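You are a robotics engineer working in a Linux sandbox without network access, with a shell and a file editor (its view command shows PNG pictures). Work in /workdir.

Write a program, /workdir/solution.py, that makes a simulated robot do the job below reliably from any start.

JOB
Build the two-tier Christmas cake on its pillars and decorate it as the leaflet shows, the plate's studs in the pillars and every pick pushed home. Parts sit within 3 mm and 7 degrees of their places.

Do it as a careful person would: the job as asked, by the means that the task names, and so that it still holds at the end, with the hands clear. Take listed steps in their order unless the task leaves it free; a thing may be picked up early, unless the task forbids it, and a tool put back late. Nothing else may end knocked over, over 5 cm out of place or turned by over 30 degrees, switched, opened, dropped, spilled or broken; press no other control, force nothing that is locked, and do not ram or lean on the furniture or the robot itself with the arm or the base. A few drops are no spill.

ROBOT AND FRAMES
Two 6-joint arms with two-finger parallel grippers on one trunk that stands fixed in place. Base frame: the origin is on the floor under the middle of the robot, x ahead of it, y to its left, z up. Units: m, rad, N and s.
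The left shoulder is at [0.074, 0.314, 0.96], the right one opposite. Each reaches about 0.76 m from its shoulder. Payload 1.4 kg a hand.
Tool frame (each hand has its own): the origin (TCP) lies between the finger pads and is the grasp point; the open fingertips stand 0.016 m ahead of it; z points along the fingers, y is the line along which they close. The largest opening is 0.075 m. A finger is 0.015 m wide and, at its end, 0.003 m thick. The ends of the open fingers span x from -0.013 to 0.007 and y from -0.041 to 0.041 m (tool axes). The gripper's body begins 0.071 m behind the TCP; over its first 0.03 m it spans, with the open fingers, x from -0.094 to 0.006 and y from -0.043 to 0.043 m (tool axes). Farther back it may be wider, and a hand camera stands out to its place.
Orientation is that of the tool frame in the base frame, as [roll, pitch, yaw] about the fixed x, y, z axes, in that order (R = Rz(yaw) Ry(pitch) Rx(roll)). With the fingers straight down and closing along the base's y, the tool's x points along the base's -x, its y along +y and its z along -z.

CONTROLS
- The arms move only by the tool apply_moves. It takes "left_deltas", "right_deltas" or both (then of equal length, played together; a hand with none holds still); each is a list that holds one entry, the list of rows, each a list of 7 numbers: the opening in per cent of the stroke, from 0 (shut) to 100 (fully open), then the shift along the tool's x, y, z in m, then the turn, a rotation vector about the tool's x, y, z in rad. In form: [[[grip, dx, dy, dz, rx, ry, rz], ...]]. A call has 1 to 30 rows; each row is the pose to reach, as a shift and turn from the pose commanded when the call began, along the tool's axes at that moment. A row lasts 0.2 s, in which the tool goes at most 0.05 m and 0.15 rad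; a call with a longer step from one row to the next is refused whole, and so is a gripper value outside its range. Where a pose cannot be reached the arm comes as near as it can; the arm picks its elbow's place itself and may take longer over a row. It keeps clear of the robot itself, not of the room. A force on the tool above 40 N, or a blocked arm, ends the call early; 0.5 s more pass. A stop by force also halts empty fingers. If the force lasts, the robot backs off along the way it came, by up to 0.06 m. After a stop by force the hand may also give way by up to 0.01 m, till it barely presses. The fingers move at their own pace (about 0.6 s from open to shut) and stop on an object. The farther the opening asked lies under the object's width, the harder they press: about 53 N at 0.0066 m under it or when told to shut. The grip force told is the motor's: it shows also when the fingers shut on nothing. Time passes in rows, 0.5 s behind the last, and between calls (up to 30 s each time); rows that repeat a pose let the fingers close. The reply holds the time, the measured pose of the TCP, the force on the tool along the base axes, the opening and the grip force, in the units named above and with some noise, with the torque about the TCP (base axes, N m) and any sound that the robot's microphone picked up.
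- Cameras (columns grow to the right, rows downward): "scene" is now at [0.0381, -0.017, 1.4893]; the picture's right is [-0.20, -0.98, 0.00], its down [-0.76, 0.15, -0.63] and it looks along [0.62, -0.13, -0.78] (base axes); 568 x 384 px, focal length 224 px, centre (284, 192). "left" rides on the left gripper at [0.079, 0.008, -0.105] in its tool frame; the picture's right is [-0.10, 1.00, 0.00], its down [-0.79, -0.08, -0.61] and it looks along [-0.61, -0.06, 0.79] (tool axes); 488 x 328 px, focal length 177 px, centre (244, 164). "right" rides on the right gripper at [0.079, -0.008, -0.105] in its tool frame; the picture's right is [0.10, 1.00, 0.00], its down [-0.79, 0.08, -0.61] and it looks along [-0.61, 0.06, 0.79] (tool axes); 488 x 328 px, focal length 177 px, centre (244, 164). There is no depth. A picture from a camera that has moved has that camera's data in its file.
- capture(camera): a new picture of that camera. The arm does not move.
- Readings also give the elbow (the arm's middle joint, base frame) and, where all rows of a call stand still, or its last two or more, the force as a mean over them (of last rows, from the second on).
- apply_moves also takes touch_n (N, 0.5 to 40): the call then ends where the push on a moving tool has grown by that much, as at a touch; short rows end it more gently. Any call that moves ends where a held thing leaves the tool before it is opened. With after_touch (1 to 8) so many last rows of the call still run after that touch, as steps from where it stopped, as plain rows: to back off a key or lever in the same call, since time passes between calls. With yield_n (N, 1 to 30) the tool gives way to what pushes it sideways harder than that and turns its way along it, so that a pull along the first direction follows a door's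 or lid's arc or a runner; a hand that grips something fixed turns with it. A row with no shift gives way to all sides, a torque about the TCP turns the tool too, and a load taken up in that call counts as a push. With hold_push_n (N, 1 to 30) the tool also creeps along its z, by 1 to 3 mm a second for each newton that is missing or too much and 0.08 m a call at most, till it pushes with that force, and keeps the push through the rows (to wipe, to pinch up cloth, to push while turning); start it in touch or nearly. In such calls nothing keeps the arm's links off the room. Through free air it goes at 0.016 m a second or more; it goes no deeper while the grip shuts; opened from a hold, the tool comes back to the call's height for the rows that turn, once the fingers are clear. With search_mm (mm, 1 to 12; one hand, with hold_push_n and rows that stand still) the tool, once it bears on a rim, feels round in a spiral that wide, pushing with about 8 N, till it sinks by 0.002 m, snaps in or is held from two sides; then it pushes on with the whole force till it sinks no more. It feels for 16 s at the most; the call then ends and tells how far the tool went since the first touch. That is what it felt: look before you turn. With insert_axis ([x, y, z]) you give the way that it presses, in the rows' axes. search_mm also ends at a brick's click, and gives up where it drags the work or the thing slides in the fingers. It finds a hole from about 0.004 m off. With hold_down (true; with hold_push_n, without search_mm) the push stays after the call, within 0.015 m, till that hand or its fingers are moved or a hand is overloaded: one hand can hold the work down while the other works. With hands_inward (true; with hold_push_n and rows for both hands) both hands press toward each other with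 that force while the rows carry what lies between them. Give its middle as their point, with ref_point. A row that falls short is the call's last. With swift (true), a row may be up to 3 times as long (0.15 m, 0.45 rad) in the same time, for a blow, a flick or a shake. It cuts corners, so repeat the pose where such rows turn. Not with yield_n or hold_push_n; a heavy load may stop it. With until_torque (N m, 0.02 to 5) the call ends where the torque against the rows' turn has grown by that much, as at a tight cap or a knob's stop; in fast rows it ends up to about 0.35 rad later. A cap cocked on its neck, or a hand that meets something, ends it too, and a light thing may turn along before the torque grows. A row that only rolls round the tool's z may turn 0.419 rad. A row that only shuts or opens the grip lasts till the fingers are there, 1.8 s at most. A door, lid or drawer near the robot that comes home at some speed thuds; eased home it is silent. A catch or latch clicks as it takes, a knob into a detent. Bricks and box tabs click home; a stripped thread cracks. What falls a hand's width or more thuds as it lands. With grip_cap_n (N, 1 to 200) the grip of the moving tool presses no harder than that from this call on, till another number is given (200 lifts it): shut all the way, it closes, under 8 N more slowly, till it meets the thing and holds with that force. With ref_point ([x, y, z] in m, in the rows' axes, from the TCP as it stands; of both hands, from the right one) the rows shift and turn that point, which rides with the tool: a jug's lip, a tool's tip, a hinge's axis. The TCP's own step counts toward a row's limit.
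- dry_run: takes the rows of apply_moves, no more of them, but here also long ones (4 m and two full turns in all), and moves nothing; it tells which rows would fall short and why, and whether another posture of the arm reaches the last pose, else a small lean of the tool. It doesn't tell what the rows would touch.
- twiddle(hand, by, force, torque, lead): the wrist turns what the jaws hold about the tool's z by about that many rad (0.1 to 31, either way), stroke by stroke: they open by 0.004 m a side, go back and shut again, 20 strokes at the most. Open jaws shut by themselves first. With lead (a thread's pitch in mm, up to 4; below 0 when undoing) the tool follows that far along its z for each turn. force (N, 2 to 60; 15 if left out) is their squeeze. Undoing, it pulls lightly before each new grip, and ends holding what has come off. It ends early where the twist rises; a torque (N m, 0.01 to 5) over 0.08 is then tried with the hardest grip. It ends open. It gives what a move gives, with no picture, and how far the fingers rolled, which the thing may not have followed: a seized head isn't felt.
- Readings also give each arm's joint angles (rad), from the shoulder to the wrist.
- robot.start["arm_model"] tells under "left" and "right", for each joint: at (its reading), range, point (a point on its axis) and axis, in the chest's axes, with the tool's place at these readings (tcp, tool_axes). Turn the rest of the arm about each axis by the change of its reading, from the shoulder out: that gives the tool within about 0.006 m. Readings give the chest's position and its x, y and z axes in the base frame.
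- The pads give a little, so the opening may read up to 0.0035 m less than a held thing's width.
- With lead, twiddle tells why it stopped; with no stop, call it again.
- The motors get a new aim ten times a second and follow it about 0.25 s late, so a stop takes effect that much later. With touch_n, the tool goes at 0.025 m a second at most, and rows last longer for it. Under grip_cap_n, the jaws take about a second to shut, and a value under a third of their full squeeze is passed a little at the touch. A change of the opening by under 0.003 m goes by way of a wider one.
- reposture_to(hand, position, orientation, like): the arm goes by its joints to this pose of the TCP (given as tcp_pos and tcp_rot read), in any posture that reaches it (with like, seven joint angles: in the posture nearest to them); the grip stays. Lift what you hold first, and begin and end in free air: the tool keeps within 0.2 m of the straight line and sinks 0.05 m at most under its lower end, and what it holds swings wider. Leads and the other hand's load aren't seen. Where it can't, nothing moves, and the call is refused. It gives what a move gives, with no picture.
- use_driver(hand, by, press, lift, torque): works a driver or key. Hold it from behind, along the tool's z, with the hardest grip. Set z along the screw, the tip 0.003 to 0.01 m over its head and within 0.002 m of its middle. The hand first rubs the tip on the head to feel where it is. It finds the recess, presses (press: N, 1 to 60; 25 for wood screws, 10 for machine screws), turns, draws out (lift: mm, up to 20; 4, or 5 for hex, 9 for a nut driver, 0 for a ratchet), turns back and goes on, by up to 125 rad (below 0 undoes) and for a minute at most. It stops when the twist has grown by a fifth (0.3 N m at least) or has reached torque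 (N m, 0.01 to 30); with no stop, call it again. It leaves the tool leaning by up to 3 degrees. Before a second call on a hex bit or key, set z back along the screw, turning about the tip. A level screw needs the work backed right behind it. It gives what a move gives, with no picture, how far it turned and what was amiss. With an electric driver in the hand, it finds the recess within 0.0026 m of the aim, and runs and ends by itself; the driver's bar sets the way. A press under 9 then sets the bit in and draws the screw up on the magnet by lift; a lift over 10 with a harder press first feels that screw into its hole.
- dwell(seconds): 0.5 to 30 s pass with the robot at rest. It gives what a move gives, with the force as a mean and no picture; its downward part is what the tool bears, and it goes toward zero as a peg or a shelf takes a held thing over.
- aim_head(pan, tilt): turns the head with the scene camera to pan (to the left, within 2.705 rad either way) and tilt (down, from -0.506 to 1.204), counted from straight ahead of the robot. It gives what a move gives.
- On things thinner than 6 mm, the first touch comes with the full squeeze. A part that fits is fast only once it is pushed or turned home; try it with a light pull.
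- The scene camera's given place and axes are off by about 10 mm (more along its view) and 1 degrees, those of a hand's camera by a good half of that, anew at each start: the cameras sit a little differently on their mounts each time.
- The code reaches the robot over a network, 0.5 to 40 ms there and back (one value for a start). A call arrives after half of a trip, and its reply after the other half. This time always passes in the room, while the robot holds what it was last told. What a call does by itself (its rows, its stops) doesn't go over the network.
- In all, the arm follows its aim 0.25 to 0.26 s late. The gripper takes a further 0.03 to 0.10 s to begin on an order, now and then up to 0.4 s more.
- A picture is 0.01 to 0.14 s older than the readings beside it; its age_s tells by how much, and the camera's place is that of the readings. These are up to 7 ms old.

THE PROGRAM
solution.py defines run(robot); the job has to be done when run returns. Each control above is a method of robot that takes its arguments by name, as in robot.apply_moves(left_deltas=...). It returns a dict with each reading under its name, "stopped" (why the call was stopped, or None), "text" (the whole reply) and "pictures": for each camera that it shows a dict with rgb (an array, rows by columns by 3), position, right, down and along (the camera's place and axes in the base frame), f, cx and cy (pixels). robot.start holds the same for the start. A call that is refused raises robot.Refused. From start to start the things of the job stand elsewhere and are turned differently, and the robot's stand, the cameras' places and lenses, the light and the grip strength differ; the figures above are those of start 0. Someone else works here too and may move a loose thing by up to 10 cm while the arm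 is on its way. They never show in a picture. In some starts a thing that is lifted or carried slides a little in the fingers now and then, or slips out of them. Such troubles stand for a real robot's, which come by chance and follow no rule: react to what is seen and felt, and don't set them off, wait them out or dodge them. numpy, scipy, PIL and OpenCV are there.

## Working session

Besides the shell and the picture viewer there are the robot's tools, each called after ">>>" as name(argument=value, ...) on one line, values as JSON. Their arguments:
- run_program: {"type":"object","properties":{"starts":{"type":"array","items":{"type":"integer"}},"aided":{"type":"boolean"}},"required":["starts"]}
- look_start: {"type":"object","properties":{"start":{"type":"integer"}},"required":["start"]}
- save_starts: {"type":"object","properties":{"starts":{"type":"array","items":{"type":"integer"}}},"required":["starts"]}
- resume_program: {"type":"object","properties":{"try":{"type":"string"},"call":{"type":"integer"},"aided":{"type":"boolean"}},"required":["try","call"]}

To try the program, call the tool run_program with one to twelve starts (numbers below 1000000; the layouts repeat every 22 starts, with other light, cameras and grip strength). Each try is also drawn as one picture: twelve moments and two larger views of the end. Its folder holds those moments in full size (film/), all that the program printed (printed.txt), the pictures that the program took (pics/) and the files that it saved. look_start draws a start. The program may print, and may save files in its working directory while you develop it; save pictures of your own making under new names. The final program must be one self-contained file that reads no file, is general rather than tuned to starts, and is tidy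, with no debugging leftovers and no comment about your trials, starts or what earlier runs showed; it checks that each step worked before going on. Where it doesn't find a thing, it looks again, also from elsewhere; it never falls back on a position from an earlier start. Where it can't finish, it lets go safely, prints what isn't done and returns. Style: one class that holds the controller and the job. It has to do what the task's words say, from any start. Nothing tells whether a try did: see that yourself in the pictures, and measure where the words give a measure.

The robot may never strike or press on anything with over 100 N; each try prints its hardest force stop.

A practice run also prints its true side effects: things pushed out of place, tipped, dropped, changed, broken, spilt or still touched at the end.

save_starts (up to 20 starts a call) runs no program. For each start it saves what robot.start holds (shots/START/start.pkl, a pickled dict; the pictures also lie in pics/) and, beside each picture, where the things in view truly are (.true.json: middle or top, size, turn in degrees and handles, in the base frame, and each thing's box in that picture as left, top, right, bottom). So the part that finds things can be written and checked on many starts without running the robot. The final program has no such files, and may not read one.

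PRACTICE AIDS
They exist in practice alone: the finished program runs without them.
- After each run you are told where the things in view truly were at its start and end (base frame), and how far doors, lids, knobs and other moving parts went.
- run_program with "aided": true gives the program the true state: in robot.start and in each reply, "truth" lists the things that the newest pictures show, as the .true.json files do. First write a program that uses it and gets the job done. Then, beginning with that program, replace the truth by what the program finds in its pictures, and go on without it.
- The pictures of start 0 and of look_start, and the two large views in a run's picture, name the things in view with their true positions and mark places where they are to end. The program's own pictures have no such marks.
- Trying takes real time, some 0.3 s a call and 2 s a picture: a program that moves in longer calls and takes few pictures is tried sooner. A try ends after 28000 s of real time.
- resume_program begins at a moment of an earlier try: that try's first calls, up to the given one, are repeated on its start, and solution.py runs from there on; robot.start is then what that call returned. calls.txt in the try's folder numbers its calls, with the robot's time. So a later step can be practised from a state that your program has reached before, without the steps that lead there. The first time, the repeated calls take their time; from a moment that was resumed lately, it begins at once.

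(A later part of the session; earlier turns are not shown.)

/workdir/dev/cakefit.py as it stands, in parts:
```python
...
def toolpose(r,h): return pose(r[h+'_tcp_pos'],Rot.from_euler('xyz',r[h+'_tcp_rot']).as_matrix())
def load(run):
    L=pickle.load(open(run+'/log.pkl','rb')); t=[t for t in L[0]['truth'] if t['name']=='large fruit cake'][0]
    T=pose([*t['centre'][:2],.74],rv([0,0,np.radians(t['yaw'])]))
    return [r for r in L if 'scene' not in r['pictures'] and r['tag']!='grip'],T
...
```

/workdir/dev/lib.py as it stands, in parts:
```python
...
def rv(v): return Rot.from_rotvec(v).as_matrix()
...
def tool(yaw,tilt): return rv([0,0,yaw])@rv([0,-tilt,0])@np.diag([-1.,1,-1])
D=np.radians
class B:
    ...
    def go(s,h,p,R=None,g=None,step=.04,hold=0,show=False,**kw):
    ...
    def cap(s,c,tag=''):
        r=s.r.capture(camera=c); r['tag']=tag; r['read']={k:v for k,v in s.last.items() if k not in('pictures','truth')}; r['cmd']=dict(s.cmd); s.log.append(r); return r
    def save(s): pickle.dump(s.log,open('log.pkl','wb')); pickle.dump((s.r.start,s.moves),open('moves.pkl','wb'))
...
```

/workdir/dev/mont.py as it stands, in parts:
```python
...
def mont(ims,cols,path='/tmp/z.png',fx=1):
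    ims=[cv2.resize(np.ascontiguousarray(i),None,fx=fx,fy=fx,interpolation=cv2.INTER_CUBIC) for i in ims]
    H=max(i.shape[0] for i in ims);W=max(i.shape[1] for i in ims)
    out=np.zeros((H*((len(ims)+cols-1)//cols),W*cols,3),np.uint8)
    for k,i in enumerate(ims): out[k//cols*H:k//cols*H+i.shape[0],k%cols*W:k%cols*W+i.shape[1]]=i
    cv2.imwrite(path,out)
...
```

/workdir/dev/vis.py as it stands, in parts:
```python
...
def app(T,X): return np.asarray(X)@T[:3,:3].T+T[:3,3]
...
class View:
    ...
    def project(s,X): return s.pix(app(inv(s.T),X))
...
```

```bash
cd /workdir; cat dev/cakefit.py; cat dev/mont.py; cat dev/errm.py; cat shots/5/pics/000_scene.true.json | head -120
```

```text
import sys,pickle; sys.path.insert(0,'dev')
from vis import *
from scipy.optimize import least_squares
from mont import mont
np.set_printoptions(precision=4,suppress=True,linewidth=200)
G0=dict(R=.09,top=.087,rr=.006,rib1=.036,rib0=.018,ribr=.0904,Rb=.115,hb=.012,rp=.0525,hz=.001,hzs=.001,rh=.07,cb=.001)
def cake(g,planes=True):
    a=np.linspace(0,np.pi/2,5)
    return [Piece('icing',lathe([(g['R'],g['rib1'])]+[(g['R']-g['rr']+g['rr']*np.cos(t),g['top']-g['rr']+g['rr']*np.sin(t)) for t in a]),True,planes),
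      Piece('red',lathe([(g['ribr'],g['rib0']),(g['ribr'],g['rib1'])]),True,planes),
      Piece('red',lathe([(g['R']+.004,g['hb']),(g['R']+.004,g['rib0']+.002)]),False,planes),
      Piece('board',lathe([(g['Rb'],g['hb']-g['cb']-.0003),(g['Rb'],g['hb']-g['cb']),(g['Rb']-g['cb'],g['hb'])]),True,planes)]
def holes(g):
    a=np.radians([90,210,330,270,30,150,0]); r=np.array([g['rp']]*3+[g['rh']]*3+[0])
    return np.c_[r*np.cos(a),r*np.sin(a),g['top']-np.array([g['hz']]*3+[g['hzs']]*4)]
def fingers(op):
    out=[]
    for sg in(-1,1):
        out.append(Piece('dark',[(x,sg*(op/2+y),z) for x,y,z in[(.008,-.004,.022),(-.014,-.004,.022),(0,.008,.022),(.012,-.006,-.07),(.012,.03,-.07),(-.09,-.006,-.07),(-.09,.03,-.07)]],False))
    return out
def find_holes(v,T,g,reach):
    H=holes(g); uv=v.project(app(T,H)); out=[]
    gray=v.im.mean(2); bg=cv2.medianBlur(np.clip(gray,0,255).astype('u1'),21).astype('f4'); dk=np.clip(1-gray/np.maximum(bg,1),0,1)
    for i,(X,u) in enumerate(zip(H,uv)):
        r=(.0075 if i<3 else .0035)
        ringp=v.project(app(T,lathe([(r,0)])+X))
        if not v.inside(u,10): continue
        m=np.zeros(gray.shape,'u1'); cv2.fillConvexPoly(m,np.round(cv2.convexHull(ringp.astype('f4'))).astype('i4'),1)
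        m2=cv2.dilate(m,cv2.getStructuringElement(2,(2*reach+1,)*2)); m3=cv2.dilate(m2,np.ones((3,3)))-m2
        if dk[m3>0].max()>.15 or member('icing',v.im[m3>0]).mean()<.8: continue
        y,x=np.nonzero(m2); w=dk[y,x]
        if w.max()<.12: continue
        w=np.clip(w-.3*w.max(),0,None); out.append((i,np.array([x@w,y@w])/w.sum()))
    return out
MOUNT={'left':None}
def coarse(v,pieces,T,reach=14):
    m=np.zeros(v.im.shape[:2],'f4'); sc=0
    for kind in('icing','red'):
        m=np.zeros(v.im.shape[:2],'f4')
        for p in pieces[::-1]:
            if p.use and p.kind in('icing','red'): cv2.fillConvexPoly(m,np.round(cv2.convexHull(v.project(app(T,p.pts)).astype('f4'))).astype('i4'),float(p.kind==kind))
        m=cv2.GaussianBlur(m,(0,0),1.5)-cv2.GaussianBlur(m,(0,0),6); m[160:]=0
        e=cv2.copyMakeBorder(member(kind,v.im).astype('f4'),reach,reach,reach,reach,cv2.BORDER_REPLICATE)
        sc=sc+cv2.matchTemplate(e,m,cv2.TM_CCORR)
    j=np.unravel_index(sc.argmax(),sc.shape); return np.array(j[::-1])-reach
def fit(v,T,g,pieces,Ttool,op):
    v.T=v.T@pose(R=rv([.03,0,0])); sh=coarse(v,pieces,T); c=app(T,[0,0,.06]); u=v.project(c[None])
    a,b=v.rays(u)[0],v.rays(u+sh)[0]; fing=Ttool.copy(); rel=inv(v.T)@Ttool
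    v.T=v.T@pose(R=rv(np.cross(b,a)))
    F=fingers(op); Tp=v.T.copy()
    for reach in(12,8,5,3,2.5,2.5):
        X,n,uv,idx=v.outline(pieces,T,[(pieces,T),(F,v.T@rel)])
        kind=np.array([pieces[i].kind for i in idx]); off,w=v.edges(uv,n,kind,reach); tgt=uv+off[:,None]*n
        hs=find_holes(v,T,g,4) if reach<=3 else []
        HX=app(T,holes(g)[[i for i,_ in hs]]); HU=np.array([u for _,u in hs]).reshape(-1,2)
        Xw=app(T,X); C=pose(c); T0=v.T.copy()
        def res(x):
            v.T=C@twist(x)@inv(C)@T0
            d=inv(C)@v.T@inv(Tp)@C
            return np.r_[((v.project(Xw)-tgt)*n).sum(1)*w,2*(v.project(HX)-HU).ravel(),np.r_[Rot.from_matrix(d[:3,:3]).as_rotvec()/.04,d[:3,3]/.012]*(reach/4 if reach>3 else .1)]
        r=least_squares(res,np.zeros(6),loss='soft_l1' if reach>5 else 'cauchy',f_scale=reach/6,x_scale=[.01]*3+[.05]*3); rr=res(r.x)
    return dict(X=X,n=n,tgt=tgt,w=w,idx=idx,hs=hs,res=rr[:len(w)],T=v.T.copy(),hres=rr[len(w):-6]/2)
def draw(v,o,T,g,k=3):
    im=cv2.resize(v.im[...,::-1].astype('u1'),None,fx=k,fy=k,interpolation=cv2.INTER_CUBIC)
    for u,t,w in zip(v.project(app(T,o['X'])),o['tgt'],o['w']):
        cv2.circle(im,tuple(((u+.5)*k).astype(int)),1,(255,0,0),-1)
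        if w>.3: cv2.circle(im,tuple(((t+.5)*k).astype(int)),1,(0,255,0),-1)
    for u in v.project(app(T,holes(g))): cv2.circle(im,tuple(((u+.5)*k).astype(int)),2,(255,0,0),-1)
    for i,u in o['hs']: cv2.circle(im,tuple(((u+.5)*k).astype(int)),1,(0,255,0),-1)
    return im[::-1,::-1][130*k:,110*k:380*k]
def toolpose(r,h): return pose(r[h+'_tcp_pos'],Rot.from_euler('xyz',r[h+'_tcp_rot']).as_matrix())
def load(run):
    L=pickle.load(open(run+'/log.pkl','rb')); t=[t for t in L[0]['truth'] if t['name']=='large fruit cake'][0]
    T=pose([*t['centre'][:2],.74],rv([0,0,np.radians(t['yaw'])]))
    return [r for r in L if 'scene' not in r['pictures'] and r['tag']!='grip'],T
if __name__=='__main__':
    L,T=load('runs/007_start3'); g=G0; P=cake(g); ims=[]
    for r in L[0:70:12]:
        h,p=list(r['pictures'].items())[0]; v=View(p)
        o=fit(v,T,g,P,toolpose(r['read'],h),r['read'][h+'_opening']); d=inv(v.T0)@v.T
        print(h,np.std(o['res']),len(o['hs']),o['hres'],d[:3,3]*1e3,np.degrees(Rot.from_matrix(d[:3,:3]).as_rotvec()))
        ims.append(draw(v,o,T,g))
    mont(ims,3,'/tmp/z.png',.75)
import pickle,cv2,numpy as np,sys
def mont(ims,cols,path='/tmp/z.png',fx=1):
    ims=[cv2.resize(np.ascontiguousarray(i),None,fx=fx,fy=fx,interpolation=cv2.INTER_CUBIC) for i in ims]
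    H=max(i.shape[0] for i in ims);W=max(i.shape[1] for i in ims)
    out=np.zeros((H*((len(ims)+cols-1)//cols),W*cols,3),np.uint8)
    for k,i in enumerate(ims): out[k//cols*H:k//cols*H+i.shape[0],k%cols*W:k%cols*W+i.shape[1]]=i
    cv2.imwrite(path,out)
if __name__=='__main__':
    L=pickle.load(open(sys.argv[1]+'/log.pkl','rb'))
    idx=eval(sys.argv[2]); cols=int(sys.argv[3]); fx=float(sys.argv[4])
    ims=[]
    for i in idx:
        c,p=list(L[i]['pictures'].items())[0]
        ims.append(p['rgb'][::-1,::-1,::-1] if c!='scene' else p['rgb'][...,::-1])
    mont(ims,cols,sys.argv[5] if len(sys.argv)>5 else '/tmp/z.png',fx)
from cakefit import *
from lib import Arm
g,out=pickle.load(open('dev/poses.pkl','rb'))
def tw(T): return np.r_[T[:3,3],Rot.from_matrix(T[:3,:3]).as_rotvec()]
def grav(A,q):
    p,R,P,Ax=A.fk(q); w=P[3]+(P[5]-P[3])*.6; hand=p+R@[-.044,0,-.11]
    ms=[(1.4,(P[1]+P[2])/2,1),(1.0,(P[2]+P[3])/2,2),(.45,w,3),(.4,P[5],4),(.7,hand,5)]
    return np.array([sum(m*np.cross(c-P[j],[0,0,-9.81])@Ax[j] for m,c,k in ms if k>=j) for j in range(6)])
for run in('007_start3','007_start5','007_start13'):
  st=pickle.load(open(f'runs/{run}/moves.pkl','rb'))[0]
  for h in('left','right'):
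    A=Arm(st['arm_model'][h]); O=[o for o in out if o['run']==run and o['h']==h]
    p=st['pictures'][h]; M0=inv(toolpose(st,h))@View(p).T0
    for o in O:
        Tt=o['T0']@inv(M0); q=np.array(o['read'][h+'_joint angles'])[[0,1,3,4,5,6]]
        o['q']=A.ik(Tt[:3,3],Tt[:3,:3],q)[0]; o['g']=grav(A,o['q']); o['e']=A.ik(*o['cmd'],q)[0]-o['q']; o['L']=np.linalg.cholesky(o['H']).T
    for mode in range(4):
        def pred(x,o):
            q=o['q']+x[:6]
            if mode>=1: q=q+x[18:24]*o['g']
            if mode==2: q=q+x[24:30]*np.tanh(o['g']/.1)
            if mode==3: q=q+x[24:30]*np.tanh(o['e']/.004)
            p,R=A.fk(q)[:2]; C=pose(o['cake'][:3,3])
            return C@twist(x[12:18])@inv(C)@pose(p,R)@M0@twist(x[6:12])
        sig=np.r_[[.03]*6,[.007]*3,[.015]*3,[.0004]*2,.0001,1e-4,1e-4,.006,[.02]*6,[.02]*6]
        def res(x): return np.r_[np.concatenate([o['L']@tw(inv(o['T'])@pred(x,o))/1.5 for o in O]),x/sig]
        r=least_squares(res,np.zeros(30),x_scale=sig,loss='soft_l1'); x=r.x
        E=[]
        for o in O:
            C=pose(o['cake'][:3,3]+[0,0,.08]); E.append(tw(inv(C)@o['T']@inv(pred(x,o))@C))
        E=np.array(E); np.set_printoptions(precision=1)
        print(run,h,mode,'cost %.0f'%r.cost,'rms mm',E[:,:3].std(0)*1e3,'mrad',E[:,3:].std(0)*1e3)
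        if mode!=2: print('     off',x[:6]*1e3,'mount',x[6:12]*1e3,*(['flex',x[18:24]*1e3] if mode else []),*(['x',x[24:30]*1e3] if mode>1 else []))
{"time_s": 0.0, "things": [{"name": "large fruit cake", "centre": [0.564, -0.054, 0.783], "size": [0.23, 0.23, 0.087], "yaw": -108.0, "tilt": 0, "foot_top_z": [0.74, 0.827], "box": [226, 169, 299, 240]}, {"name": "cake pillar", "centre": [0.577, 0.324, 0.817], "size": [0.022, 0.022, 0.144], "yaw": -85.0, "tilt": 0, "foot_top_z": [0.745, 0.889], "box": [112, 193, 137, 221]}, {"name": "holly pick", "centre": [0.431, 0.306, 0.773], "size": [0.033, 0.032, 0.034], "yaw": -85.0, "tilt": 0, "foot_top_z": [0.756, 0.79], "box": [128, 258, 142, 270]}, {"name": "cake pillar", "centre": [0.582, 0.264, 0.817], "size": [0.022, 0.022, 0.144], "yaw": -85.0, "tilt": 0, "foot_top_z": [0.745, 0.889], "box": [136, 188, 158, 216]}, {"name": "holly pick", "centre": [0.435, 0.248, 0.773], "size": [0.033, 0.032, 0.034], "yaw": -45.0, "tilt": 0, "foot_top_z": [0.756, 0.79], "box": [153, 253, 166, 265]}, {"name": "cake pillar", "centre": [0.587, 0.204, 0.817], "size": [0.022, 0.022, 0.144], "yaw": -85.0, "tilt": 0, "foot_top_z": [0.745, 0.889], "box": [159, 183, 178, 211]}, {"name": "holly pick", "centre": [0.438, 0.189, 0.773], "size": [0.033, 0.032, 0.034], "yaw": -5.0, "tilt": 0, "foot_top_z": [0.756, 0.79], "box": [175, 247, 187, 258]}, {"name": "sugar fir tree", "centre": [0.498, 0.287, 0.792], "size": [0.032, 0.032, 0.072], "yaw": -85.0, "tilt": 0, "foot_top_z": [0.756, 0.828], "box": [137, 231, 151, 246]}, {"name": "separator plate", "centre": [0.463, -0.41, 0.763], "size": [0.136, 0.136, 0.047], "yaw": -98.0, "tilt": 0, "foot_top_z": [0.74, 0.787], "box": [359, 194, 404, 231]}, {"name": "small fruit cake", "centre": [0.627, -0.3, 0.77], "size":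 [0.1, 0.1, 0.06], "yaw": -74.0, "tilt": 0, "foot_top_z": [0.74, 0.8], "box": [315, 158, 348, 192]}, {"name": "snowflake topper", "centre": [0.504, 0.217, 0.789], "size": [0.036, 0.012, 0.067], "yaw": -85.0, "tilt": 0, "foot_top_z": [0.756, 0.823], "box": [159, 224, 176, 236]}, {"name": "pillar block", "centre": [0.512, 0.258, 0.758], "size": [0.18, 0.21, 0.036], "yaw": -85.0, "tilt": 0, "foot_top_z": [0.74, 0.776], "box": [121, 199, 195, 282]}]}
```

View /workdir/start0/pics/000_scene.png

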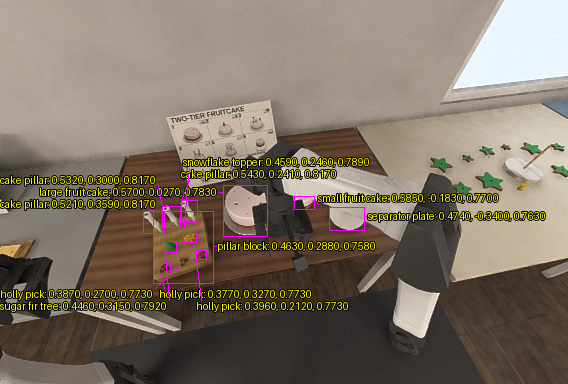

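```bash
cd /workdir; python3 dev/mont.py runs/004_start5 "range(0,19)" 4 0.8 /tmp/z.png; python3 - <<'E'
import pickle
L=pickle.load(open('runs/004_start5/log.pkl','rb'))
for i,r in enumerate(L): print(i,r['tag'],list(r['pictures']))
E
ls runs/004_start5 runs/004_start5/film
```

```text
0 leaf ['right']
1 leaf ['right']
2 leaf ['right']
3 leaf ['right']
4 cake ['right']
5 cake ['right']
6 small ['right']
7 small ['right']
8 small ['right']
9 plate ['right']
10 plate ['right']
11 plate ['right']
12 plate ['right']
13 block ['left']
14 block ['left']
15 block ['left']
16 block ['left']
17 block ['left']
18 block ['left']
runs/004_start5:
calls.txt
film
film.png
log.pkl
pics
printed.txt
solution.py

runs/004_start5/film:
00_0s.png
01_5s.png
02_5s.png
03_12s.png
04_17s.png
05_17s.png
06_23s.png
07_23s.png
08_29s.png
09_34s.png
10_34s.png
11_35s.png
```

View /tmp/z.png

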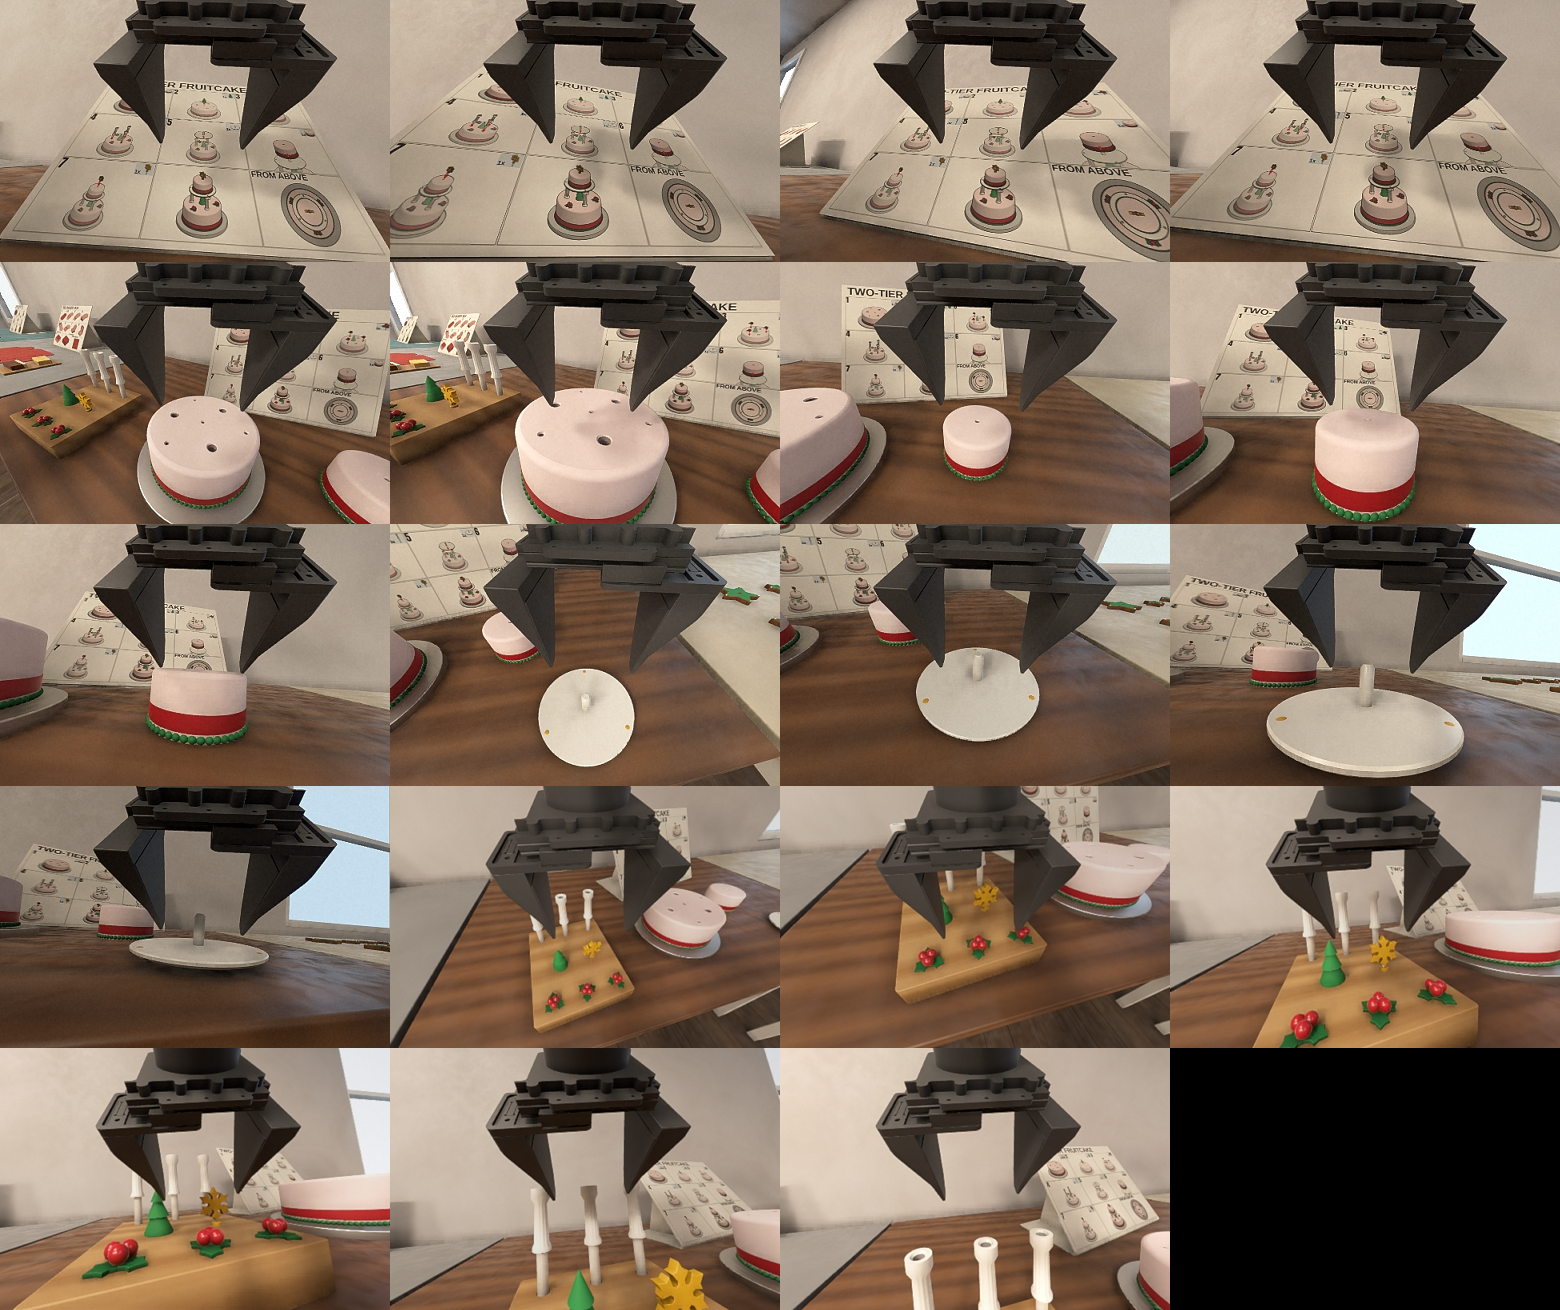

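```bash
cd /workdir; python3 - <<'E'
import pickle,sys,cv2,numpy as np
sys.path.insert(0,'dev')
from mont import mont
L=pickle.load(open('runs/004_start5/log.pkl','rb'))
def im(i): return list(L[i]['pictures'].values())[0]['rgb'][::-1,::-1,::-1]
mont([im(17)[160:328,160:340],im(16)[120:300,110:300],im(15)[160:328,130:350],im(18)[220:328,140:360],im(11)[150:328,110:380],im(14)[110:250,170:340]],3,'/tmp/z.png',2.4)
E
```

```text
(no output)
```

View /tmp/z.png

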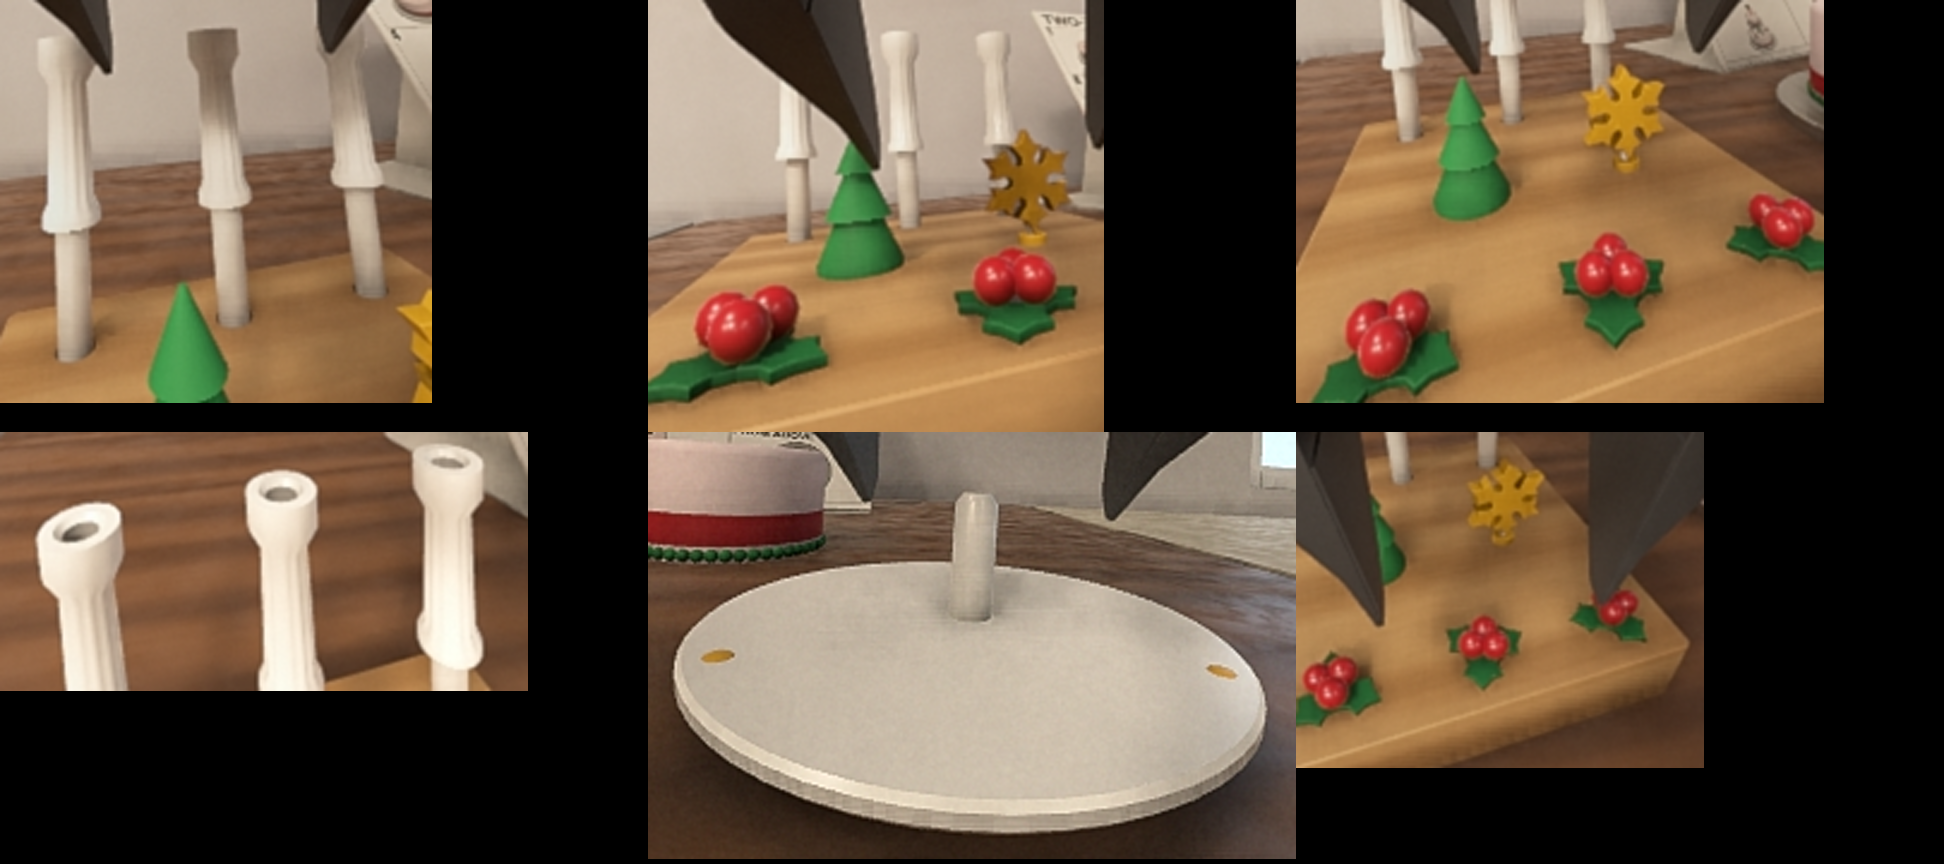

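```bash
cd /workdir; python3 - <<'E'
import pickle,sys,cv2,numpy as np
sys.path.insert(0,'dev')
from mont import mont
ims=[]
for run in('007_start3','007_start5','007_start13'):
    L=pickle.load(open(f'runs/{run}/log.pkl','rb'))
    G=[r for r in L if r['tag']=='grip']
    for r in G:
        h,p=list(r['pictures'].items())[0]; print(run,h,r['read'][h+'_opening'],p['f'],p['cx'],p['cy'])
    if run=='007_start5':
        for r in G[:4:3]+[L[5]]:
            h,p=list(r['pictures'].items())[0]
            im=(255*(p['rgb']/255.)**.55).astype('u1')[130:328,100:390,::-1]
            ims.append(im)
mont(ims,2,'/tmp/z.png',3)
E
```

```text
007_start3 left 0.0562 177.0 244.0 164.0
007_start3 left 0.0382 177.0 244.0 164.0
007_start3 left 0.0191 177.0 244.0 164.0
007_start3 left 0.0 177.0 244.0 164.0
007_start3 right 0.0562 177.0 244.0 164.0
007_start3 right 0.0371 177.0 244.0 164.0
007_start3 right 0.0191 177.0 244.0 164.0
007_start3 right 0.0 177.0 244.0 164.0
007_start5 left 0.0559 177.0 244.0 164.0
007_start5 left 0.0369 177.0 244.0 164.0
007_start5 left 0.019 177.0 244.0 164.0
007_start5 left 0.0 177.0 244.0 164.0
007_start5 right 0.0559 177.0 244.0 164.0
007_start5 right 0.038 177.0 244.0 164.0
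007_start5 right 0.019 177.0 244.0 164.0
007_start5 right 0.0 177.0 244.0 164.0
007_start13 left 0.0559 177.0 244.0 164.0
007_start13 left 0.0371 177.0 244.0 164.0
007_start13 left 0.019 177.0 244.0 164.0
007_start13 left 0.0 177.0 244.0 164.0
007_start13 right 0.0559 177.0 244.0 164.0
007_start13 right 0.0371 177.0 244.0 164.0
007_start13 right 0.019 177.0 244.0 164.0
007_start13 right 0.0 177.0 244.0 164.0
```

View /tmp/z.png

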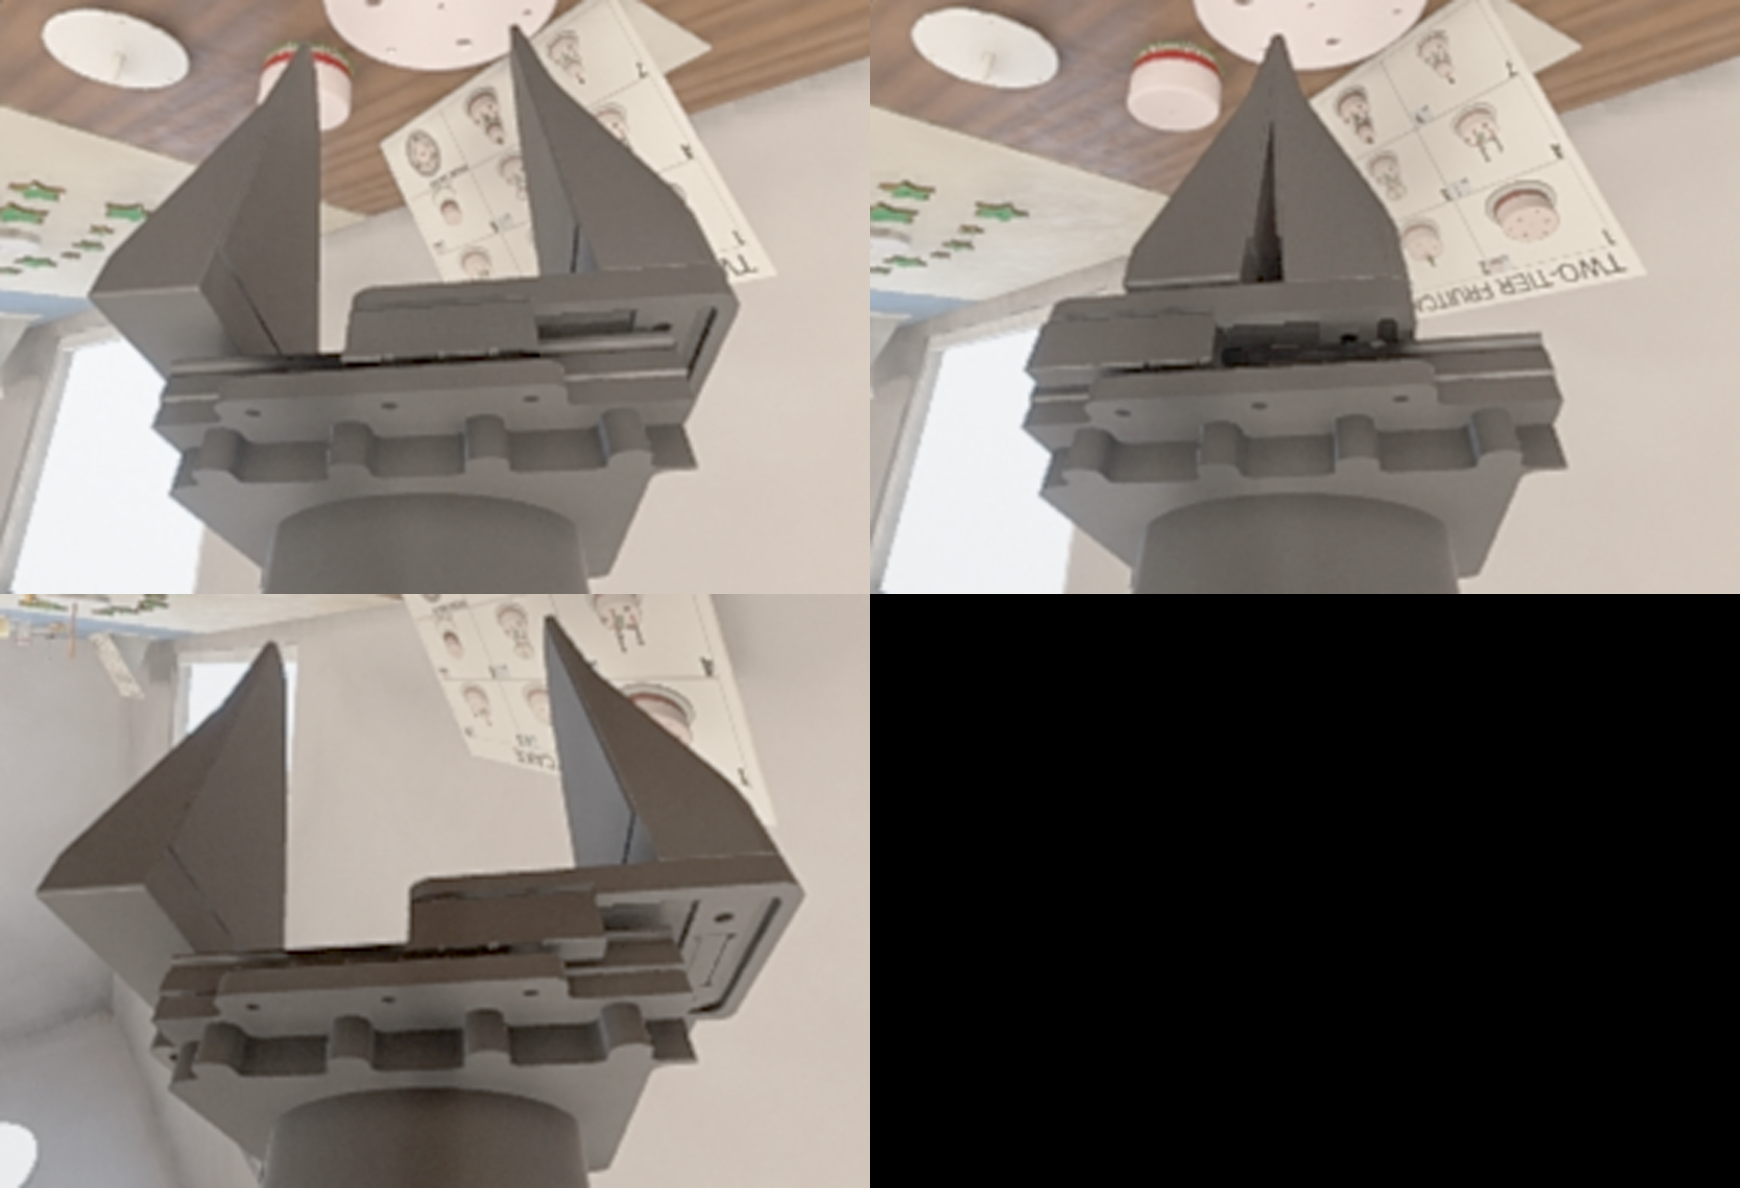

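```bash
cd /workdir; cat dev/lib.py > solution.py; cat >> solution.py <<'E'
def run(robot):
    b=B(robot)
    b.go('right',[.40,-.06,1.02],tool(D(10),D(45)),hold=2)
    b.go('left',[.36,.07,1.13],tool(D(-85),D(50)),hold=2); b.go('left',*b.cmd['left'])
    for g in(100,66,33,0,100):
        b.go('left',*b.cmd['left'],g=g,hold=3); b.go('right',*b.cmd['right'],g=g,hold=3); b.cap('left','grip'); b.cap('right','grip')
    for yaw,tilt,roll,p in[(0,45,0,[.43,-.05,1.05]),(0,90,0,[.46,-.05,1.06]),(0,90,90,[.46,-.06,1.06]),(0,90,-90,[.46,-.08,1.06]),(45,70,0,[.42,-.02,1.04]),(45,90,90,[.42,-.02,1.04])]:
        R=tool(D(yaw),D(tilt))@rv([0,0,D(roll)])
        b.go('right',p,R,hold=2); b.go('right',p,R); b.cap('left','hand'); print(b.last['right_tcp_pos'],b.last['right_tcp_rot'])
    b.cap('scene')
    b.save()
E
```

```text
(no output)
```

>>> run_program(starts=[5], aided=true)

```text
start 5: the program ran to its end; ended at 48 s after 42 calls; force stops 0; side effects: none; picture: runs/009_start5/film.png
truly, at the start (base frame, m): large fruit cake middle [0.564, -0.054, 0.783], turned -108.0 degrees; cake pillar middle [0.577, 0.324, 0.817], turned -85.0 degrees; holly pick middle [0.431, 0.306, 0.773], turned -85.0 degrees; cake pillar middle [0.582, 0.264, 0.817], turned -85.0 degrees; holly pick middle [0.435, 0.248, 0.773], turned -45.0 degrees; cake pillar middle [0.587, 0.204, 0.817], turned -85.0 degrees; holly pick middle [0.438, 0.189, 0.773], turned -5.0 degrees; sugar fir tree middle [0.498, 0.287, 0.792], turned -85.0 degrees; separator plate middle [0.463, -0.41, 0.763], turned -98.0 degrees; small fruit cake middle [0.627, -0.3, 0.77], turned -74.0 degrees; snowflake topper middle [0.504, 0.217, 0.789], turned -85.0 degrees; pillar block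 middle [0.512, 0.258, 0.758], turned -85.0 degrees
truly, at the end (base frame, m): large fruit cake middle [0.564, -0.054, 0.783], turned -108.0 degrees; cake pillar middle [0.577, 0.324, 0.817], turned -85.0 degrees; holly pick middle [0.431, 0.306, 0.773], turned -85.0 degrees; cake pillar middle [0.582, 0.264, 0.817], turned -85.0 degrees; holly pick middle [0.435, 0.248, 0.773], turned -45.0 degrees; cake pillar middle [0.587, 0.204, 0.817], turned -85.0 degrees; holly pick middle [0.438, 0.189, 0.773], turned -5.0 degrees; sugar fir tree middle [0.498, 0.287, 0.792], turned -85.0 degrees; separator plate middle [0.463, -0.41, 0.763], turned -98.0 degrees; small fruit cake middle [0.627, -0.3, 0.77], turned -74.0 degrees; snowflake topper middle [0.504, 0.217, 0.789], turned -85.0 degrees; pillar block middle [0.512, 0.258, 0.758], turned -85.0 degrees
[0.4287, -0.0483, 1.0491] [3.135, 0.791, -3.137]
[0.4596, -0.05, 1.0615] [3.051, 1.562, 3.058]
[0.46, -0.0604, 1.0578] [1.578, 0.014, 1.566]
[0.4608, -0.0796, 1.0599] [-1.573, 0.007, -1.567]
[0.4202, -0.0217, 1.0377] [-3.12, 1.208, -2.342]
[0.4197, -0.0202, 1.0382] [1.577, 0.007, 2.365]
```

```bash
cd /workdir; python3 dev/mont.py runs/009_start5 "[0,10,11,12,13,16]" 3 1.15 /tmp/z.png
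```

```text
(no output)
```

View /tmp/z.png

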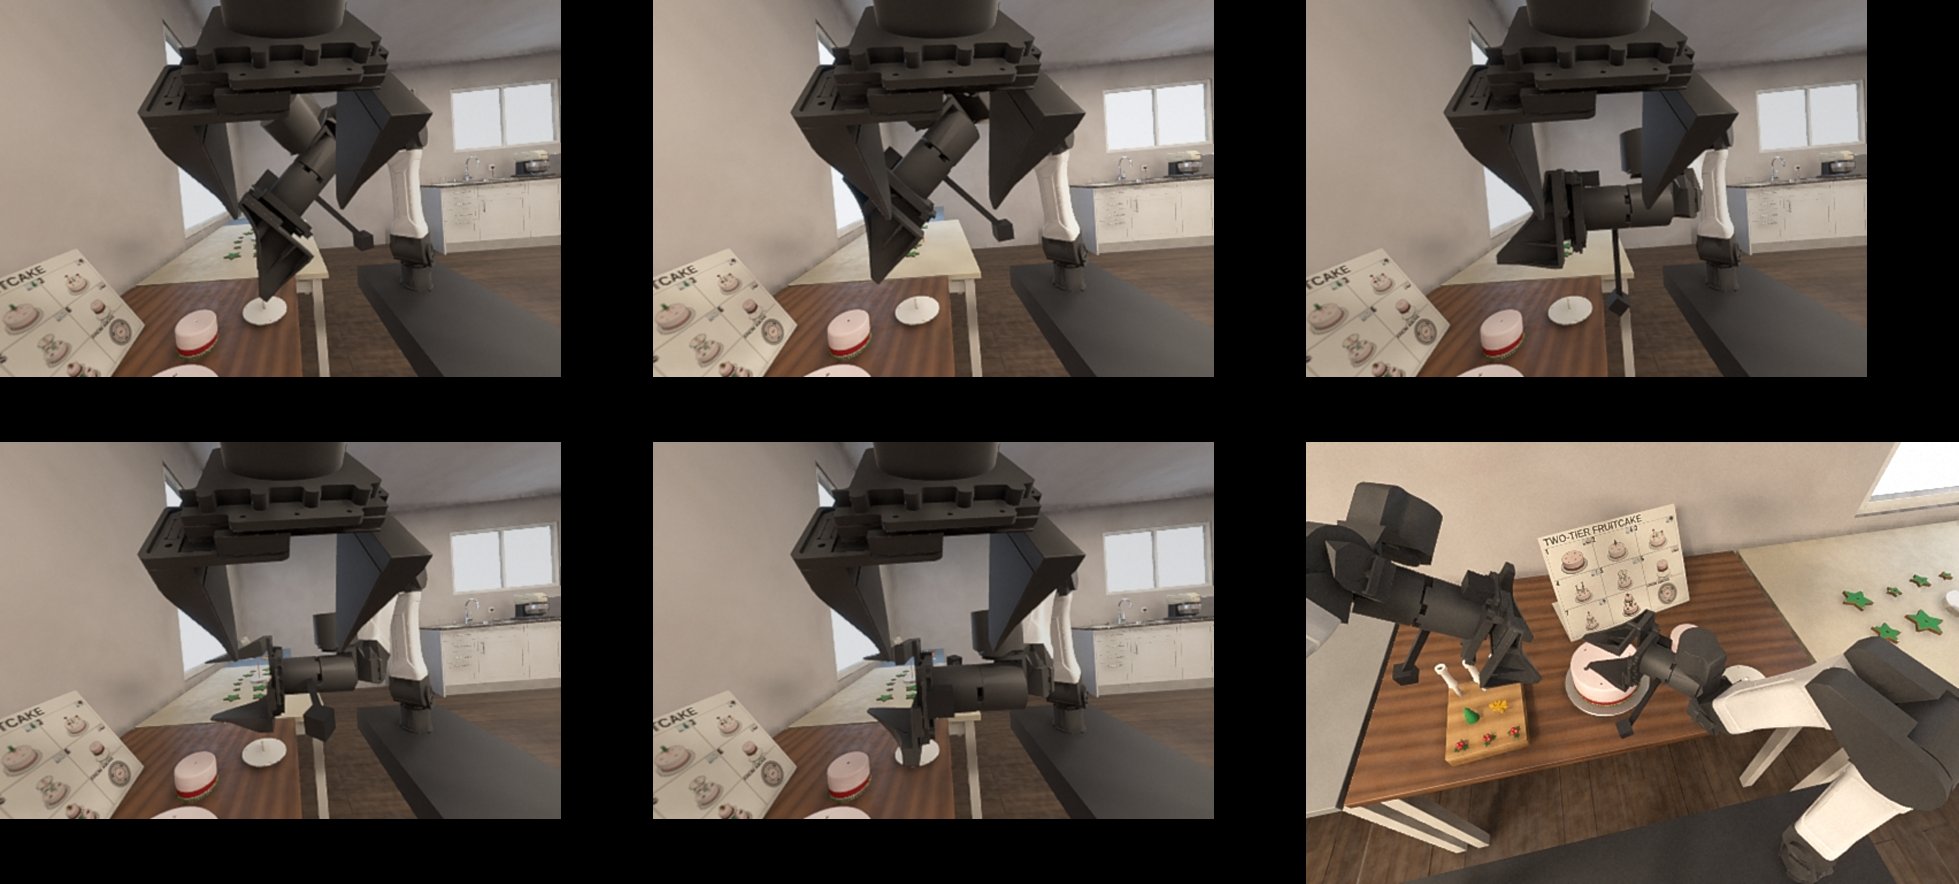

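```bash
cd /workdir; cat > /tmp/a.py <<'E'
import pickle,sys,cv2,numpy as np
sys.path.insert(0,'dev')
from cakefit import *
L=pickle.load(open('runs/009_start5/log.pkl','rb'))
ims=[]
for i,plane,tip in((11,'xz',None),(12,'yz',None)):
    r=L[i]; v=View(r['pictures']['left']); T=toolpose(r['read'],'right'); k=5
    im=cv2.resize((255*(v.im/255.)**.6).astype('u1')[...,::-1],None,fx=k,fy=k,interpolation=cv2.INTER_CUBIC)
    def P(X): return tuple(((v.project(app(T,np.array([X])))[0]+.5)*k).astype(int))
    if plane=='xz':
        for z in np.arange(-.24,.021,.02):
            for x in np.arange(-.1,.101,.02): cv2.circle(im,P([x,0,z]),2,(0,255,0) if abs(x)>1e-6 and abs(z)>1e-6 else (0,0,255),-1)
        for y in(-.0375,.0375): cv2.circle(im,P([.005,y,.016]),3,(255,0,0),-1)
        cv2.circle(im,P([.079,-.008,-.105]),3,(255,0,0),-1)
    else:
        for z in np.arange(-.24,.021,.02):
            for y in np.arange(-.1,.101,.02): cv2.circle(im,P([0,y,z]),2,(0,255,0) if abs(y)>1e-6 and abs(z)>1e-6 else (0,0,255),-1)
        cv2.circle(im,P([.079,-.008,-.105]),3,(255,0,0),-1)
    ims.append(im[::-1,::-1][110*k:300*k,150*k:350*k])
mont(ims,2,'/tmp/z.png',.9)
E
python3 /tmp/a.py
```

```text
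(no output)
```

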